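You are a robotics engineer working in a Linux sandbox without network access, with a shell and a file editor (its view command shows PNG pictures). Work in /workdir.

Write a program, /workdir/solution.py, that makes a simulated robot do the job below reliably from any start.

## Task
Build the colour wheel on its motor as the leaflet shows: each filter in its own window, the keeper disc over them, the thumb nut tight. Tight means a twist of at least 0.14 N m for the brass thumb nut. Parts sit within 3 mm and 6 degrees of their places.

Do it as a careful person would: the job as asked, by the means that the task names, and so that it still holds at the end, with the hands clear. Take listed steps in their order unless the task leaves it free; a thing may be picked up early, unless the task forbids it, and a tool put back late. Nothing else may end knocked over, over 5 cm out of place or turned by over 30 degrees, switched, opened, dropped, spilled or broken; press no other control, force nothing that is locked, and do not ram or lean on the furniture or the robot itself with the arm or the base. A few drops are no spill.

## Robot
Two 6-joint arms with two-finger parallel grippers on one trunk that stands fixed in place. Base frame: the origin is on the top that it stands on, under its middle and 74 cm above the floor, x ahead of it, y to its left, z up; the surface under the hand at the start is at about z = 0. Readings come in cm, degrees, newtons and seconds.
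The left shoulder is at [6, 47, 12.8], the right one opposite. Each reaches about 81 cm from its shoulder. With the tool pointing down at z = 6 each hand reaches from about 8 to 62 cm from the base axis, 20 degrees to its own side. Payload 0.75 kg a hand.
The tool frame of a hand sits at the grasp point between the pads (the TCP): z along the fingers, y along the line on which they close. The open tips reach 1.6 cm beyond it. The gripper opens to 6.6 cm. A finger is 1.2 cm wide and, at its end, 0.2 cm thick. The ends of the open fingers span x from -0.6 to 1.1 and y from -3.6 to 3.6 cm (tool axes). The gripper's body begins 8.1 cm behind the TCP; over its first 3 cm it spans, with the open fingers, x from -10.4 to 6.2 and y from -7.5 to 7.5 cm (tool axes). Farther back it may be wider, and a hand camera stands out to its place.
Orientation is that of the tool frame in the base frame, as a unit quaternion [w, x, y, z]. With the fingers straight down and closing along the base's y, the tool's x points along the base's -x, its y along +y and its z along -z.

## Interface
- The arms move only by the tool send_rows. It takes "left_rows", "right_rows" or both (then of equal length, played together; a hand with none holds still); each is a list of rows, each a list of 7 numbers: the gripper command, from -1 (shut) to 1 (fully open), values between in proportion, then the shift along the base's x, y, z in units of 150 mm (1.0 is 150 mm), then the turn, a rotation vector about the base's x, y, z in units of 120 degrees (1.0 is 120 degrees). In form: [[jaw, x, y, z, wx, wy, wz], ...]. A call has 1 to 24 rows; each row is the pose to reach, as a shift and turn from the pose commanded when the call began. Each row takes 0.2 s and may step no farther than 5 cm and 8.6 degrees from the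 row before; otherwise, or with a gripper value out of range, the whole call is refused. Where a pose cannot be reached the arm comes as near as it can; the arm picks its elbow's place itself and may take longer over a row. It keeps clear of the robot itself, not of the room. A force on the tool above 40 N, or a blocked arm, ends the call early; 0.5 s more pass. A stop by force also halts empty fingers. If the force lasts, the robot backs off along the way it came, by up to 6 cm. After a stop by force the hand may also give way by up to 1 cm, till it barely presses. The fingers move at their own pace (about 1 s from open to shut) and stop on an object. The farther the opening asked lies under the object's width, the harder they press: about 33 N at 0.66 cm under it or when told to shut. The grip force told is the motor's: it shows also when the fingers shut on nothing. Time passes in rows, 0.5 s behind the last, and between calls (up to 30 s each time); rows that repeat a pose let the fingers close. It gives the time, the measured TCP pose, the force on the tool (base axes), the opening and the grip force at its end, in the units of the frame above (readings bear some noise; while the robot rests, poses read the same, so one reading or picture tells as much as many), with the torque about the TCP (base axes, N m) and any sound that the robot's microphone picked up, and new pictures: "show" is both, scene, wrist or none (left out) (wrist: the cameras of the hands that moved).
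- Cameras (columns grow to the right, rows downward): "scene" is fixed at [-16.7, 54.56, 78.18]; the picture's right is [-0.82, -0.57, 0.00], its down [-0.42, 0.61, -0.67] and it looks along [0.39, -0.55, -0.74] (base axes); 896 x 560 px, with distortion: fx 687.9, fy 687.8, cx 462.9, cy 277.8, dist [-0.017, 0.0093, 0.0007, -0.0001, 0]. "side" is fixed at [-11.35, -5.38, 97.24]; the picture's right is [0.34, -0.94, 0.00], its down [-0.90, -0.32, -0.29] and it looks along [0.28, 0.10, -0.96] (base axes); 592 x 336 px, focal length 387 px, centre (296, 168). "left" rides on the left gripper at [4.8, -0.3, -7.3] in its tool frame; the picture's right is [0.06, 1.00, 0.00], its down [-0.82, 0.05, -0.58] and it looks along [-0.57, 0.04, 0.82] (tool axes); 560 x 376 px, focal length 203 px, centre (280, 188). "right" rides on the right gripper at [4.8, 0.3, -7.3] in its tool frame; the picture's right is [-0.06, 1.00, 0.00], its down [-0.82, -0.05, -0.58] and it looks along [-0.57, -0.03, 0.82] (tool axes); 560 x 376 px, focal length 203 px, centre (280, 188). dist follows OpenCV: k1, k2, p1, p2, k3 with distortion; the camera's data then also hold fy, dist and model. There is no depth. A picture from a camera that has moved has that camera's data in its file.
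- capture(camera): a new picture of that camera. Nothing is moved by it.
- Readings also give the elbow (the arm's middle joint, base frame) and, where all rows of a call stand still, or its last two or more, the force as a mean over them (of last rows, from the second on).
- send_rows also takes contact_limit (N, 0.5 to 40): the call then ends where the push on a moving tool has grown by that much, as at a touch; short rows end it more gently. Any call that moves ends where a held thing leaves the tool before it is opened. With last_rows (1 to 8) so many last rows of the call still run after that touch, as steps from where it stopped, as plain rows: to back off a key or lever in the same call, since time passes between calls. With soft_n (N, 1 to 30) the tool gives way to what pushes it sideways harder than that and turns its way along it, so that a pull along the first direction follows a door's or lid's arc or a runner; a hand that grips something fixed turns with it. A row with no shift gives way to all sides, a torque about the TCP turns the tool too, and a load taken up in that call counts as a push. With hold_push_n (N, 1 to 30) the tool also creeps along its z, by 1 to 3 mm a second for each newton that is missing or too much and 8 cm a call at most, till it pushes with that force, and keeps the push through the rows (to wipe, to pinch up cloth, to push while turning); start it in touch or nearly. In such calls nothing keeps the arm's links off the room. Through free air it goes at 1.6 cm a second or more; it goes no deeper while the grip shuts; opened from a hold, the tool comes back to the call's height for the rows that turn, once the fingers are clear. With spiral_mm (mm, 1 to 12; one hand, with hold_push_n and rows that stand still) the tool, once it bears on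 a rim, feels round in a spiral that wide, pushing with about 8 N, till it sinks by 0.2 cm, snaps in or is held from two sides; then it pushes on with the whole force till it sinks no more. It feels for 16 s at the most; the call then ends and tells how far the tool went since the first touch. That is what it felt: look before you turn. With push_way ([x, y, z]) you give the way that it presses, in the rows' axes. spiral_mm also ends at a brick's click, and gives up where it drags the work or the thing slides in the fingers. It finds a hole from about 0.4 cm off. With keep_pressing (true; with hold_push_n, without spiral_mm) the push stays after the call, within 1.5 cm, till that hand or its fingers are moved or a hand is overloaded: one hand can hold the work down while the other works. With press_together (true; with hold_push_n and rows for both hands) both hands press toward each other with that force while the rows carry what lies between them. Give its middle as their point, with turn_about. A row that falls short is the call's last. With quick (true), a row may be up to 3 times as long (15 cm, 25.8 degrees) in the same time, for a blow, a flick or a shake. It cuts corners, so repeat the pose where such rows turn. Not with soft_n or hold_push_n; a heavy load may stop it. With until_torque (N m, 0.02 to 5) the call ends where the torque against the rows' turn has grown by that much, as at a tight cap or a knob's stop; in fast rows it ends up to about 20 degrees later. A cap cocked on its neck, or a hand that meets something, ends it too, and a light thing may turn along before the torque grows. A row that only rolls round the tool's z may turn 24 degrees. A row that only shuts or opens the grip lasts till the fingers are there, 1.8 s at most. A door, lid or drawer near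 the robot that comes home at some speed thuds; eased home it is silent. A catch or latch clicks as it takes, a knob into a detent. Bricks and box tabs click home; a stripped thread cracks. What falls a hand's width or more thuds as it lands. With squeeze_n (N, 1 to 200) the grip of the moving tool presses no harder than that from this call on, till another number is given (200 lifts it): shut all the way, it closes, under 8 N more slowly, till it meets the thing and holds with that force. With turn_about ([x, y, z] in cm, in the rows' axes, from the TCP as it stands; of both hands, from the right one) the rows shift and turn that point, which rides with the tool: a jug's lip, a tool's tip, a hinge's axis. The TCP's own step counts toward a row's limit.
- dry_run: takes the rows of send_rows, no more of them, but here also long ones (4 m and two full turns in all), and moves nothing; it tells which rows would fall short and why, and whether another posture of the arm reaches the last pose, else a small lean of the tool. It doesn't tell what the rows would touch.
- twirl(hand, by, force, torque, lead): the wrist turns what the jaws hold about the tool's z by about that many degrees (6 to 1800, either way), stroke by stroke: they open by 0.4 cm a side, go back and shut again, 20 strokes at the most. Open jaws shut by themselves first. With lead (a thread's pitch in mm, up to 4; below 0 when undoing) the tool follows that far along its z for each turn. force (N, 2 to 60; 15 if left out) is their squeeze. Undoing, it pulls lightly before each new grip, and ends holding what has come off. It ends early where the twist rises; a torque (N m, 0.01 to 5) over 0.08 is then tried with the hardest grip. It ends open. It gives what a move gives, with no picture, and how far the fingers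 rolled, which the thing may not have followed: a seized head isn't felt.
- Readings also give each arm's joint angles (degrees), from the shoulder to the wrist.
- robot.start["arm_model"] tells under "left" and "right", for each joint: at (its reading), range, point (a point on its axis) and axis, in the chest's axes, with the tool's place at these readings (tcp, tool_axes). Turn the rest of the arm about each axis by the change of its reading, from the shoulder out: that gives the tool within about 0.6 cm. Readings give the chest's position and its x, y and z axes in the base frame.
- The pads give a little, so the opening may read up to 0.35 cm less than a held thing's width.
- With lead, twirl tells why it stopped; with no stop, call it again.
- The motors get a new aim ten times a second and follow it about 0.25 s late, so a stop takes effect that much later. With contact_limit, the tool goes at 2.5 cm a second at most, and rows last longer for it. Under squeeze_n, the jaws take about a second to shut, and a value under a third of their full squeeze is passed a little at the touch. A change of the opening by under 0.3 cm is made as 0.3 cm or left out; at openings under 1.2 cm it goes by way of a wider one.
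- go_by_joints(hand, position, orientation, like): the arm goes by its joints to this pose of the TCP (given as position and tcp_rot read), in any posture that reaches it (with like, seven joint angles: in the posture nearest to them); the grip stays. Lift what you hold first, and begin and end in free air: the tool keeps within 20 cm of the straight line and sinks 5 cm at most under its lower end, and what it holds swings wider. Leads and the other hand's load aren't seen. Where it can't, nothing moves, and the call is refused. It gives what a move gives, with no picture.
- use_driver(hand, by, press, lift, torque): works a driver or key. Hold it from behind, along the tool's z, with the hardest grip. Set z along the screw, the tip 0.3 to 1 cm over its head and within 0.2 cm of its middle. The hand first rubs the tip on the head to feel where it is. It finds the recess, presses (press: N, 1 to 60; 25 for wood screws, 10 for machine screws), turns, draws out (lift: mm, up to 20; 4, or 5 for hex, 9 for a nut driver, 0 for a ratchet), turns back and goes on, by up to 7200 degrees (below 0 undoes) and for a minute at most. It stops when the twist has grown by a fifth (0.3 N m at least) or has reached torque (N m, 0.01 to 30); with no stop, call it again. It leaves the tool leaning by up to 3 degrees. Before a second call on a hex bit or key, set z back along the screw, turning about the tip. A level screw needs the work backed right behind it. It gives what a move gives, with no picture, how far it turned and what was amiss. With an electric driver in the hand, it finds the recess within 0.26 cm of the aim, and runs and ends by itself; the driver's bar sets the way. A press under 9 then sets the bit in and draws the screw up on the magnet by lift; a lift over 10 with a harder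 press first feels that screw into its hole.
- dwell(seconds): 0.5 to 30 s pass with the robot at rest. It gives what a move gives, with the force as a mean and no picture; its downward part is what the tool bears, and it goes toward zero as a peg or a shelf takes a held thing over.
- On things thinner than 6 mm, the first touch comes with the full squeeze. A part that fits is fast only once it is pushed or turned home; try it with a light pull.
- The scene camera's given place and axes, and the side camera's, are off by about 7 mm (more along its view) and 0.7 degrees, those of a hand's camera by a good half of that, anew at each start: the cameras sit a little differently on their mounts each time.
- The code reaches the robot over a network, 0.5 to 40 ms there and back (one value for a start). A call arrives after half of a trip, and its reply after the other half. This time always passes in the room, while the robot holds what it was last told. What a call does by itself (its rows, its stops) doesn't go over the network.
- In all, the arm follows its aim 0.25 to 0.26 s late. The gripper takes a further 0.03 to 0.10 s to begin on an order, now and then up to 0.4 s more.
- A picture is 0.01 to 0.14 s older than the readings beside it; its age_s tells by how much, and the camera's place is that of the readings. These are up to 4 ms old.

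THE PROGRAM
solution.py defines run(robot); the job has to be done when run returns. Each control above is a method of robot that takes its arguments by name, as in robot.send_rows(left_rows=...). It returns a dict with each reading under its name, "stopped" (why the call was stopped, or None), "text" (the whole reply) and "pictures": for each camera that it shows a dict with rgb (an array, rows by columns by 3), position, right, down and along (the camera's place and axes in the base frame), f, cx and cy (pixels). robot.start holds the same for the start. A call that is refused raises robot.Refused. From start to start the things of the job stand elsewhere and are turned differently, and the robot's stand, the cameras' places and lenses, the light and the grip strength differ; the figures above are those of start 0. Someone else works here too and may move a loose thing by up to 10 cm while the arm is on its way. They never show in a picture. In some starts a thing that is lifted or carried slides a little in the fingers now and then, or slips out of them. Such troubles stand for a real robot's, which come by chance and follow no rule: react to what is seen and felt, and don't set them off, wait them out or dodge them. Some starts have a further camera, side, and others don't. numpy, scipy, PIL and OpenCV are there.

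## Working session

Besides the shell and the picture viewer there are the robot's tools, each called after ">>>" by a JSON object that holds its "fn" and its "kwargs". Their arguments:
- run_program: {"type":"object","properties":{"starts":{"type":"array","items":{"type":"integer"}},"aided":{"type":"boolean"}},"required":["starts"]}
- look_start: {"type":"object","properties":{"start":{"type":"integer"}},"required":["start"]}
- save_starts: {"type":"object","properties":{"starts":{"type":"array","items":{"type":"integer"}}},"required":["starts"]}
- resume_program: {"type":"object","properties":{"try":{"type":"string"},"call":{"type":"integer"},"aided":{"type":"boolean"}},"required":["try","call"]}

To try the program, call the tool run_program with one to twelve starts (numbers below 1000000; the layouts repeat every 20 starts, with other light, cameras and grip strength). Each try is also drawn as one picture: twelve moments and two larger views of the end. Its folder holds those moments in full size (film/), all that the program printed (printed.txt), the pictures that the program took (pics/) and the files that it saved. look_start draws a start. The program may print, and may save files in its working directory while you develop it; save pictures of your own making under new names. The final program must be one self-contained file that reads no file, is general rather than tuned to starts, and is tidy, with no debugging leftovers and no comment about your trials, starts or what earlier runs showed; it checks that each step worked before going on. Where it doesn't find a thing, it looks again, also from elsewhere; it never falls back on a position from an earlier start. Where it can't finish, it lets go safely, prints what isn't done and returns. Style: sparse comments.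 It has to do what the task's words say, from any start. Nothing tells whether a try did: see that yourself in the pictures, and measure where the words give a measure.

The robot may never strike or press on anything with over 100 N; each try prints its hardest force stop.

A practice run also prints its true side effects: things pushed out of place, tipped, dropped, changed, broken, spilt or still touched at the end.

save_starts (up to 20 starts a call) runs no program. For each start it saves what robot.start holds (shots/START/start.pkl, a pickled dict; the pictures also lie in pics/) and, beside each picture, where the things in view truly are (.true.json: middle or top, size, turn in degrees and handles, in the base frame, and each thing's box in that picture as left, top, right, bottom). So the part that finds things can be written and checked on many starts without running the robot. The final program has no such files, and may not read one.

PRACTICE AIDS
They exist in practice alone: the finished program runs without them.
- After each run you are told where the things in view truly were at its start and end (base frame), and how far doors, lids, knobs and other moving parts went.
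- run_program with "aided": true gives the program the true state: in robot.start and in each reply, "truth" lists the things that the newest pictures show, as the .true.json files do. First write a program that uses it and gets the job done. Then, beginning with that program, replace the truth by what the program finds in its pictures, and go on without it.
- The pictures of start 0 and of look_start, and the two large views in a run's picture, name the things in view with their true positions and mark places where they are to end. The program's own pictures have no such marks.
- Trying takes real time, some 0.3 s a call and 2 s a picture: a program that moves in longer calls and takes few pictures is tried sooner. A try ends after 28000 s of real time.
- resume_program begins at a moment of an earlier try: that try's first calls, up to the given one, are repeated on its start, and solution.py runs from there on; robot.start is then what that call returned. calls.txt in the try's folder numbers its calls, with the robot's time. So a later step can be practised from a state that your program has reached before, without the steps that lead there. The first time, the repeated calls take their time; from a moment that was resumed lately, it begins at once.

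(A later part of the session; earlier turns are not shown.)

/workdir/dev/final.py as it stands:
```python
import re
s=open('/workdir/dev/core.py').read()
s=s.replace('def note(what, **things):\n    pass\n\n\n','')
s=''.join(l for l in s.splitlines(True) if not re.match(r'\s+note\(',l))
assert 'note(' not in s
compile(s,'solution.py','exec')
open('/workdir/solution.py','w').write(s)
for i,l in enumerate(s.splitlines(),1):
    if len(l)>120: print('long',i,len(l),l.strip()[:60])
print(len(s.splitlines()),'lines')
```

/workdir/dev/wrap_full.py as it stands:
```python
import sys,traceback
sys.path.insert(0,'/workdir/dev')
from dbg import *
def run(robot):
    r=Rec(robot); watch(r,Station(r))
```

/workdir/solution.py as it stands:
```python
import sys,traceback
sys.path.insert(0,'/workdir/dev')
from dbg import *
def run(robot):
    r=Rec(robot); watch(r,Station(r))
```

>>> {"fn": "run_program", "kwargs": {"starts": [73,75], "aided": true}}

```text
start 73: the program ran to its end; ended at 822 s after 528 calls; force stops 0; side effects: none; picture: runs/026_start73/film.png
truly, at the start (base frame, cm): filter wheel middle [20.0, 23.8, 1.0], turned 2.0 degrees; red filter middle [34.3, -24.7, 0.9], turned 65.0 degrees; green filter middle [50.9, -17.6, 0.9], turned -140.0 degrees; blue filter middle [21.1, -35.2, 0.9], turned 67.0 degrees; yellow filter middle [18.1, -9.4, 0.9], turned 163.0 degrees; purple filter middle [49.0, -11.2, 0.9], turned 117.0 degrees; orange filter middle [41.3, -7.1, 0.9], turned 79.0 degrees; teal filter middle [15.4, -17.8, 0.9], turned -107.0 degrees; pink filter middle [43.2, -23.1, 0.9], turned 85.0 degrees; keeper disc middle [36.8, 27.6, 0.7], turned 77.0 degrees; brass thumb nut middle [7.4, -5.7, 0.8], turned 148.0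 degrees; motor plate middle [31.0, 5.0, 4.7], turned -90.0 degrees; colour wheel leaflet middle [67.9, -7.1, 13.3], turned -95.0 degrees
truly, at the end (base frame, cm): filter wheel middle [31.0, 5.0, 5.6], turned -92.0 degrees; red filter middle [26.6, 1.5, 5.6], turned 139.0 degrees; green filter middle [29.9, -0.4, 5.6], turned 177.0 degrees; blue filter middle [33.6, 0.1, 5.6], turned -139.0 degrees; yellow filter middle [36.2, 2.9, 5.6], turned -177.0 degrees; purple filter middle [36.3, 6.7, 5.6], turned 161.0 degrees; orange filter middle [33.9, 9.7, 5.6], turned 116.0 degrees; teal filter middle [30.2, 10.5, 5.6], turned -96.0 degrees; pink filter middle [26.8, 8.7, 5.6], turned 109.0 degrees; keeper disc middle [31.0, 5.0, 7.3], turned 20.0 degrees; brass thumb nut middle [31.0, 5.0, 8.7], turned -103.0 degrees; motor plate middle [31.0, 5.0, 4.7], turned -90.0 degrees
   STOP 509 send_rows stopped in row 15 (left hand): the torque grew by the amount asked; the commanded pose is now the measured one
The colour wheel is built and its nut is tight.
calls 529 cpu 75

start 75: the program ran to its end; ended at 890 s after 605 calls; force stops 0; side effects: none; picture: runs/026_start75/film.png
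truly, at the start (base frame, cm): filter wheel middle [23.7, 37.8, 1.0], turned 177.0 degrees; red filter middle [51.2, 11.1, 0.9], turned -28.0 degrees; green filter middle [34.4, -15.2, 0.9], turned -114.0 degrees; blue filter middle [8.8, 5.1, 0.9], turned -73.0 degrees; yellow filter middle [49.4, 1.5, 0.9], turned 52.0 degrees; purple filter middle [36.6, -7.3, 0.9], turned -10.0 degrees; orange filter middle [25.8, -20.3, 0.9], turned -47.0 degrees; teal filter middle [18.2, -9.0, 0.9], turned -101.0 degrees; pink filter middle [36.8, -21.8, 0.9], turned -147.0 degrees; keeper disc middle [43.8, 26.8, 0.7], turned 78.0 degrees; brass thumb nut middle [44.1, -4.3, 0.8], turned 84.0 degrees; motor plate middle [31.0, 10.0, 4.7], turned -90.0 degrees; colour wheel leaflet middle [65.1, 5.9, 13.3], turned -90.0 degrees
truly, at the end (base frame, cm): filter wheel middle [31.0, 10.1, 5.6], turned -92.0 degrees; red filter middle [26.6, 6.6, 5.6], turned 83.0 degrees; green filter middle [29.9, 4.6, 5.6], turned -114.0 degrees; blue filter middle [33.6, 5.2, 5.6], turned -163.0 degrees; yellow filter middle [36.1, 8.0, 5.6], turned 47.0 degrees; purple filter middle [36.3, 11.8, 5.6], turned 6.0 degrees; orange filter middle [33.9, 14.8, 5.6], turned -8.0 degrees; teal filter middle [30.1, 15.6, 5.6], turned -32.0 degrees; pink filter middle [26.8, 13.8, 5.6], turned -129.0 degrees; keeper disc middle [30.9, 10.1, 7.3], turned 51.0 degrees; brass thumb nut middle [30.9, 10.1, 8.7], turned 86.0 degrees; motor plate middle [30.9, 10.1, 4.7], turned -90.0 degrees
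   STOP 588 send_rows stopped in row 15 (left hand): the torque grew by the amount asked; the commanded pose is now the measured one
The colour wheel is built and its nut is tight.
calls 606 cpu 87
```

```bash
cd /workdir/dev; python final.py; cp ../solution.py final_a.py
```

```text
1566 lines
```

>>> {"fn": "run_program", "kwargs": {"starts": [100,101,102,103,104,105,106,107]}}

```text
start 100: the program ran to its end; ended at 807 s after 559 calls; force stops 0; side effects: none; picture: runs/027_start100/film.png
truly, at the start (base frame, cm): filter wheel middle [18.6, 29.0, 1.0], turned 142.0 degrees; red filter middle [39.6, -5.9, 0.9], turned -25.0 degrees; green filter middle [24.0, -9.0, 0.9], turned -131.0 degrees; blue filter middle [38.3, 8.9, 0.9], turned -57.0 degrees; yellow filter middle [28.3, -26.6, 0.9], turned -161.0 degrees; purple filter middle [10.7, -9.9, 0.9], turned 168.0 degrees; orange filter middle [37.3, 1.9, 0.9], turned -56.0 degrees; teal filter middle [28.7, -16.5, 0.9], turned 21.0 degrees; pink filter middle [15.7, -18.7, 0.9], turned 103.0 degrees; keeper disc middle [37.2, 26.3, 0.7], turned -12.0 degrees; brass thumb nut middle [36.1, -24.3, 0.8], turned 69.0 degrees; motor plate middle [21.0, 5.0, 4.7], turned -90.0 degrees; colour wheel leaflet middle [55.8, -3.8, 13.3], turned -88.0 degrees
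truly, at the end (base frame, cm): filter wheel middle [21.0, 4.8, 5.6], turned -90.0 degrees; red filter middle [16.7, 1.3, 5.6], turned -7.0 degrees; green filter middle [19.9, -0.7, 5.6], turned -150.0 degrees; blue filter middle [23.7, 0.0, 5.6], turned -64.0 degrees; yellow filter middle [26.2, 2.9, 5.6], turned -171.0 degrees; purple filter middle [26.2, 6.7, 5.6], turned 142.0 degrees; orange filter middle [23.8, 9.6, 5.6], turned -27.0 degrees; teal filter middle [20.0, 10.3, 5.6], turned 28.0 degrees; pink filter middle [16.8, 8.4, 5.6], turned 130.0 degrees; keeper disc middle [21.0, 4.8, 7.3], turned -70.0 degrees; brass thumb nut middle [21.0, 4.8, 8.7], turned 66.0 degrees; motor plate middle [21.0, 4.8, 4.7], turned -90.0 degrees
The colour wheel is built and its nut is tight.

start 101: the program ran to its end; ended at 717 s after 460 calls; force stops 0; side effects: none; picture: runs/027_start101/film.png
truly, at the start (base frame, cm): filter wheel middle [22.5, 18.1, 1.0], turned -71.0 degrees; red filter middle [43.1, 0.5, 0.9], turned -5.0 degrees; green filter middle [37.3, -22.6, 0.9], turned 149.0 degrees; blue filter middle [45.4, -13.2, 0.9], turned 54.0 degrees; yellow filter middle [48.6, -7.1, 0.9], turned -103.0 degrees; purple filter middle [30.4, -23.9, 0.9], turned -11.0 degrees; orange filter middle [15.5, -19.7, 0.9], turned 91.0 degrees; teal filter middle [25.6, -32.9, 0.9], turned -178.0 degrees; pink filter middle [6.4, -23.9, 0.9], turned -180.0 degrees; keeper disc middle [40.8, 20.6, 0.7], turned 27.0 degrees; brass thumb nut middle [27.0, -17.7, 0.8], turned -133.0 degrees; motor plate middle [31.0, -5.0, 4.7], turned -90.0 degrees; colour wheel leaflet middle [66.7, -10.1, 13.3], turned -80.0 degrees
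truly, at the end (base frame, cm): filter wheel middle [31.0, -5.0, 5.6], turned -93.0 degrees; red filter middle [26.6, -8.4, 5.6], turned -35.0 degrees; green filter middle [29.8, -10.4, 5.6], turned 164.0 degrees; blue filter middle [33.5, -9.9, 5.6], turned 72.0 degrees; yellow filter middle [36.1, -7.2, 5.6], turned -79.0 degrees; purple filter middle [36.3, -3.4, 5.6], turned 45.0 degrees; orange filter middle [34.0, -0.3, 5.6], turned 149.0 degrees; teal filter middle [30.3, 0.6, 5.6], turned -156.0 degrees; pink filter middle [26.9, -1.1, 5.6], turned 153.0 degrees; keeper disc middle [31.0, -4.9, 7.3], turned 22.0 degrees; brass thumb nut middle [31.0, -5.0, 8.7], turned -126.0 degrees; motor plate middle [31.0, -5.0, 4.7], turned -90.0 degrees
The colour wheel is built and its nut is tight.

start 102: the program ran to its end; ended at 724 s after 463 calls; force stops 0; side effects: none; picture: runs/027_start102/film.png
truly, at the start (base frame, cm): filter wheel middle [29.1, 28.2, 1.0], turned -38.0 degrees; red filter middle [3.6, -28.0, 0.9], turned 25.0 degrees; green filter middle [1.6, -19.2, 0.9], turned 120.0 degrees; blue filter middle [47.1, -33.9, 0.9], turned 71.0 degrees; yellow filter middle [36.9, -17.1, 0.9], turned -85.0 degrees; purple filter middle [29.4, -12.5, 0.9], turned 111.0 degrees; orange filter middle [30.7, -26.0, 0.9], turned 17.0 degrees; teal filter middle [44.2, -18.5, 0.9], turned -65.0 degrees; pink filter middle [19.1, -15.1, 0.9], turned -177.0 degrees; keeper disc middle [42.6, 9.2, 0.7], turned 36.0 degrees; brass thumb nut middle [22.2, -22.5, 0.8], turned -69.0 degrees; motor plate middle [26.0, 0.0, 4.7], turned -90.0 degrees; colour wheel leaflet middle [62.9, -9.9, 13.3], turned -94.0 degrees
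truly, at the end (base frame, cm): filter wheel middle [26.0, 0.0, 5.6], turned -90.0 degrees; red filter middle [21.7, -3.6, 5.6], turned 31.0 degrees; green filter middle [25.1, -5.5, 5.6], turned 2.0 degrees; blue filter middle [28.8, -4.8, 5.6], turned -159.0 degrees; yellow filter middle [31.2, -1.9, 5.6], turned -70.0 degrees; purple filter middle [31.2, 1.9, 5.6], turned 140.0 degrees; orange filter middle [28.8, 4.8, 5.6], turned 10.0 degrees; teal filter middle [25.0, 5.5, 5.6], turned -68.0 degrees; pink filter middle [21.8, 3.6, 5.6], turned -165.0 degrees; keeper disc middle [26.0, 0.0, 7.3], turned -19.0 degrees; brass thumb nut middle [26.0, 0.0, 8.7], turned -87.0 degrees; motor plate middle [26.0, 0.0, 4.7], turned -90.0 degrees
The colour wheel is built and its nut is tight.

start 103: the program ran to its end; ended at 795 s after 541 calls; force stops 0; side effects: none; picture: runs/027_start103/film.png
truly, at the start (base frame, cm): filter wheel middle [3.0, 28.3, 1.0], turned -81.0 degrees; red filter middle [16.4, -26.7, 0.9], turned -36.0 degrees; green filter middle [25.6, -12.4, 0.9], turned 171.0 degrees; blue filter middle [31.5, -10.8, 0.9], turned 160.0 degrees; yellow filter middle [27.4, -23.1, 0.9], turned 24.0 degrees; purple filter middle [12.0, -18.1, 0.9], turned -27.0 degrees; orange filter middle [21.5, -20.1, 0.9], turned 124.0 degrees; teal filter middle [29.1, 10.3, 0.9], turned 157.0 degrees; pink filter middle [39.5, -32.3, 0.9], turned -130.0 degrees; keeper disc middle [25.2, 22.1, 0.7], turned 98.0 degrees; brass thumb nut middle [16.1, -32.3, 0.8], turned 119.0 degrees
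truly, at the end (base frame, cm): filter wheel middle [16.0, 0.0, 5.6], turned -90.0 degrees; red filter middle [11.8, -3.6, 5.6], turned -110.0 degrees; green filter middle [15.0, -5.4, 5.6], turned 168.0 degrees; blue filter middle [18.8, -4.8, 5.6], turned -179.0 degrees; yellow filter middle [21.2, -1.9, 5.6], turned 45.0 degrees; purple filter middle [21.2, 2.0, 5.6], turned -2.0 degrees; orange filter middle [18.7, 4.9, 5.6], turned 89.0 degrees; teal filter middle [15.0, 5.5, 5.6], turned -127.0 degrees; pink filter middle [11.7, 3.6, 5.6], turned -136.0 degrees; keeper disc middle [16.0, 0.1, 7.3], turned 70.0 degrees; brass thumb nut middle [16.0, 0.1, 8.7], turned 158.0 degrees
The colour wheel is built and its nut is tight.

start 104: the program ran to its end; ended at 813 s after 512 calls; force stops 0; side effects: none; picture: runs/027_start104/film.png
truly, at the start (base frame, cm): filter wheel middle [23.3, 26.3, 1.0], turned -82.0 degrees; red filter middle [42.9, -13.1, 0.9], turned 91.0 degrees; green filter middle [20.8, -21.9, 0.9], turned -135.0 degrees; blue filter middle [26.5, -9.4, 0.9], turned 9.0 degrees; yellow filter middle [3.6, -11.3, 0.9], turned -176.0 degrees; purple filter middle [31.5, -10.1, 0.9], turned 0.0 degrees; orange filter middle [30.9, -24.6, 0.9], turned -68.0 degrees; teal filter middle [4.6, -27.3, 0.9], turned 158.0 degrees; pink filter middle [28.2, -16.9, 0.9], turned 127.0 degrees; keeper disc middle [39.7, 12.6, 0.7], turned 133.0 degrees; brass thumb nut middle [47.1, -18.0, 0.8], turned 17.0 degrees; motor plate middle [21.0, 5.0, 4.7], turned -90.0 degrees; colour wheel leaflet middle [58.2, 9.0, 13.3], turned -90.0 degrees
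truly, at the end (base frame, cm): filter wheel middle [21.1, 5.0, 5.6], turned -92.0 degrees; red filter middle [16.7, 1.5, 5.6], turned 110.0 degrees; green filter middle [20.0, -0.5, 5.6], turned -147.0 degrees; blue filter middle [23.7, 0.1, 5.6], turned 38.0 degrees; yellow filter middle [26.3, 2.9, 5.6], turned 53.0 degrees; purple filter middle [26.4, 6.7, 5.6], turned 38.0 degrees; orange filter middle [24.0, 9.7, 5.6], turned -72.0 degrees; teal filter middle [20.2, 10.5, 5.6], turned -74.0 degrees; pink filter middle [16.9, 8.7, 5.6], turned 143.0 degrees; keeper disc middle [21.1, 5.0, 7.3], turned 156.0 degrees; brass thumb nut middle [21.1, 5.0, 8.7], turned 31.0 degrees; motor plate middle [21.1, 5.0, 4.7], turned -89.0 degrees
orange: the orange is not where it was
keeper: the keeper does not sit in its place
The colour wheel is built and its nut is tight.

start 105: the program ran to its end; ended at 768 s after 504 calls; force stops 0; side effects: none; picture: runs/027_start105/film.png
truly, at the start (base frame, cm): filter wheel middle [27.8, 32.4, 1.0], turned 140.0 degrees; red filter middle [15.2, -33.6, 0.9], turned -45.0 degrees; green filter middle [23.4, -20.1, 0.9], turned 11.0 degrees; blue filter middle [31.3, -15.0, 0.9], turned 135.0 degrees; yellow filter middle [0.9, -21.6, 0.9], turned -121.0 degrees; purple filter middle [12.3, -22.9, 0.9], turned 101.0 degrees; orange filter middle [33.9, 17.8, 0.9], turned -126.0 degrees; teal filter middle [23.7, -15.0, 0.9], turned -87.0 degrees; pink filter middle [28.6, -25.2, 0.9], turned -173.0 degrees; keeper disc middle [36.8, 6.5, 0.7], turned 73.0 degrees; brass thumb nut middle [38.9, -18.8, 0.8], turned 6.0 degrees; colour wheel leaflet middle [54.0, 12.3, 13.3], turned -90.0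 degrees; motor plate middle [21.0, 5.0, 4.7], turned -90.0 degrees
truly, at the end (base frame, cm): filter wheel middle [21.0, 5.0, 5.6], turned -88.0 degrees; red filter middle [16.8, 1.3, 5.6], turned -135.0 degrees; green filter middle [20.2, -0.5, 5.6], turned -4.0 degrees; blue filter middle [23.9, 0.3, 5.6], turned 156.0 degrees; yellow filter middle [26.3, 3.3, 5.6], turned 180.0 degrees; purple filter middle [26.2, 7.1, 5.6], turned 116.0 degrees; orange filter middle [23.7, 10.0, 5.6], turned -119.0 degrees; teal filter middle [19.9, 10.6, 5.6], turned -79.0 degrees; pink filter middle [16.6, 8.5, 5.6], turned -126.0 degrees; keeper disc middle [21.0, 5.1, 7.3], turned 120.0 degrees; brass thumb nut middle [21.0, 5.0, 8.7], turned -7.0 degrees; motor plate middle [21.0, 5.0, 4.7], turned -90.0 degrees; colour wheel leaflet middle [54.0, 12.3, 13.3], turned -90.0 degrees
The colour wheel is built and its nut is tight.

start 106: the program ran to its end; ended at 835 s after 567 calls; force stops 0; side effects: none; picture: runs/027_start106/film.png
truly, at the start (base frame, cm): filter wheel middle [26.8, 27.8, 1.0], turned -98.0 degrees; red filter middle [31.8, -15.8, 0.9], turned -162.0 degrees; green filter middle [52.3, -28.5, 0.9], turned -153.0 degrees; blue filter middle [44.4, -16.2, 0.9], turned -9.0 degrees; yellow filter middle [21.9, -7.3, 0.9], turned 33.0 degrees; purple filter middle [15.5, -25.6, 0.9], turned 121.0 degrees; orange filter middle [49.3, 8.8, 0.9], turned 154.0 degrees; teal filter middle [28.3, -8.1, 0.9], turned 34.0 degrees; pink filter middle [25.9, -23.7, 0.9], turned -100.0 degrees; keeper disc middle [47.2, -7.3, 0.7], turned -7.0 degrees; brass thumb nut middle [7.3, -13.3, 0.8], turned 103.0 degrees; motor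 plate middle [31.0, 5.0, 4.7], turned -90.0 degrees; colour wheel leaflet middle [65.9, 5.3, 13.3], turned -88.0 degrees
truly, at the end (base frame, cm): filter wheel middle [31.0, 5.0, 5.6], turned -89.0 degrees; red filter middle [26.7, 1.3, 5.6], turned -102.0 degrees; green filter middle [30.1, -0.5, 5.6], turned -129.0 degrees; blue filter middle [33.8, 0.3, 5.6], turned -28.0 degrees; yellow filter middle [36.2, 3.2, 5.6], turned 51.0 degrees; purple filter middle [36.2, 7.1, 5.6], turned -26.0 degrees; orange filter middle [33.7, 10.0, 5.6], turned -176.0 degrees; teal filter middle [29.9, 10.6, 5.6], turned -17.0 degrees; pink filter middle [26.6, 8.6, 5.6], turned -84.0 degrees; keeper disc middle [31.0, 5.0, 7.3], turned -12.0 degrees; brass thumb nut middle [31.0, 5.0, 8.7], turned -105.0 degrees; motor plate middle [31.0, 5.0, 4.7], turned -90.0 degrees
wheel: the wheel is not where it was
The colour wheel is built and its nut is tight.

start 107: the program ran to its end; ended at 741 s after 485 calls; force stops 0; side effects: none; picture: runs/027_start107/film.png
truly, at the start (base frame, cm): filter wheel middle [13.8, 28.0, 1.0], turned -63.0 degrees; red filter middle [21.3, -20.2, 0.9], turned -7.0 degrees; green filter middle [10.1, -24.7, 0.9], turned 97.0 degrees; blue filter middle [29.8, -20.2, 0.9], turned -46.0 degrees; yellow filter middle [43.4, 1.9, 0.9], turned 69.0 degrees; purple filter middle [35.1, -32.9, 0.9], turned -175.0 degrees; orange filter middle [23.2, -14.8, 0.9], turned 158.0 degrees; teal filter middle [41.4, -13.1, 0.9], turned 19.0 degrees; pink filter middle [39.1, -6.9, 0.9], turned -73.0 degrees; keeper disc middle [39.6, 24.9, 0.7], turned -141.0 degrees; brass thumb nut middle [24.2, -36.2, 0.8],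 turned 38.0 degrees; motor plate middle [26.0, 0.0, 4.7], turned -90.0 degrees; colour wheel leaflet middle [58.7, -4.5, 13.3], turned -92.0 degrees
truly, at the end (base frame, cm): filter wheel middle [26.0, 0.0, 5.6], turned -89.0 degrees; red filter middle [21.8, -3.6, 5.6], turned 50.0 degrees; green filter middle [25.2, -5.5, 5.6], turned 74.0 degrees; blue filter middle [28.9, -4.7, 5.6], turned -27.0 degrees; yellow filter middle [31.3, -1.7, 5.6], turned 90.0 degrees; purple filter middle [31.3, 2.1, 5.6], turned -107.0 degrees; orange filter middle [28.6, 5.0, 5.6], turned 126.0 degrees; teal filter middle [24.9, 5.5, 5.6], turned -40.0 degrees; pink filter middle [21.6, 3.5, 5.6], turned -61.0 degrees; keeper disc middle [26.0, 0.1, 7.3], turned 168.0 degrees; brass thumb nut middle [26.0, 0.0, 8.7], turned 76.0 degrees; motor plate middle [26.0, 0.0, 4.7], turned -90.0 degrees
wheel: the wheel is not where it was
The colour wheel is built and its nut is tight.
```

View /workdir/runs/027_start104/film.png

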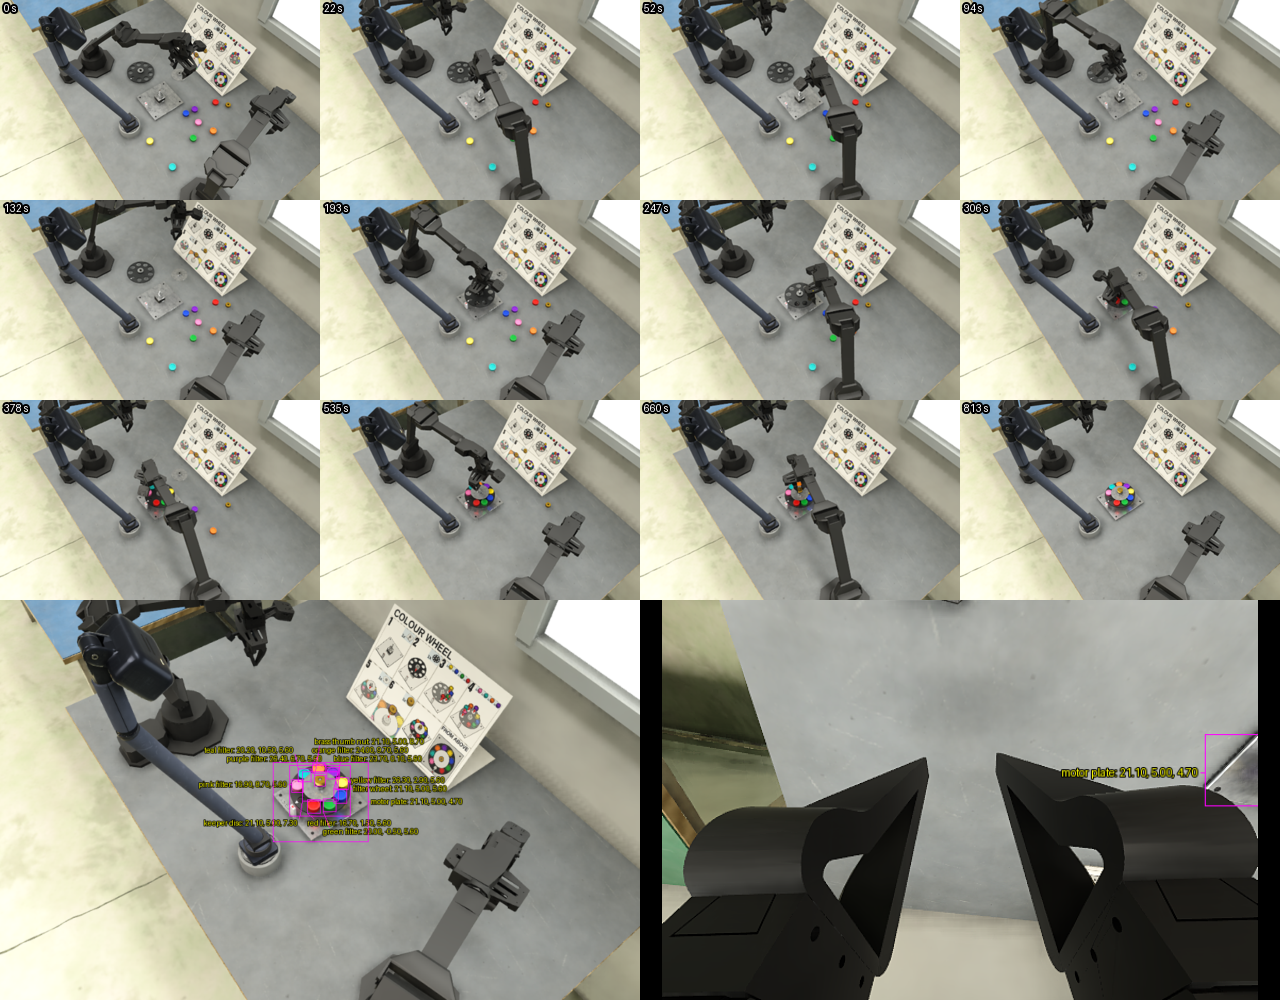

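```bash
cd /workdir; du -sh runs; df -h . | tail -1; ls runs/027_start104; ls runs/027_start104/pics | wc -l; cat runs/027_start104/printed.txt; head -5 runs/027_start104/calls.txt | cut -c1-250
```

```text
5.6G	runs
/dev/vda        252G  7.2G   75G   9% /
calls.txt
film
film.png
pics
printed.txt
solution.py
248
orange: the orange is not where it was
keeper: the keeper does not sit in its place
The colour wheel is built and its nut is tight.
1 4.2 s send_rows
2 5.5 s send_rows
3 5.5 s capture
4 6.8 s send_rows
5 6.8 s capture
```

```bash
cd /workdir/dev; cp wrap_full.py ../solution.py
```

```text
(no output)
```

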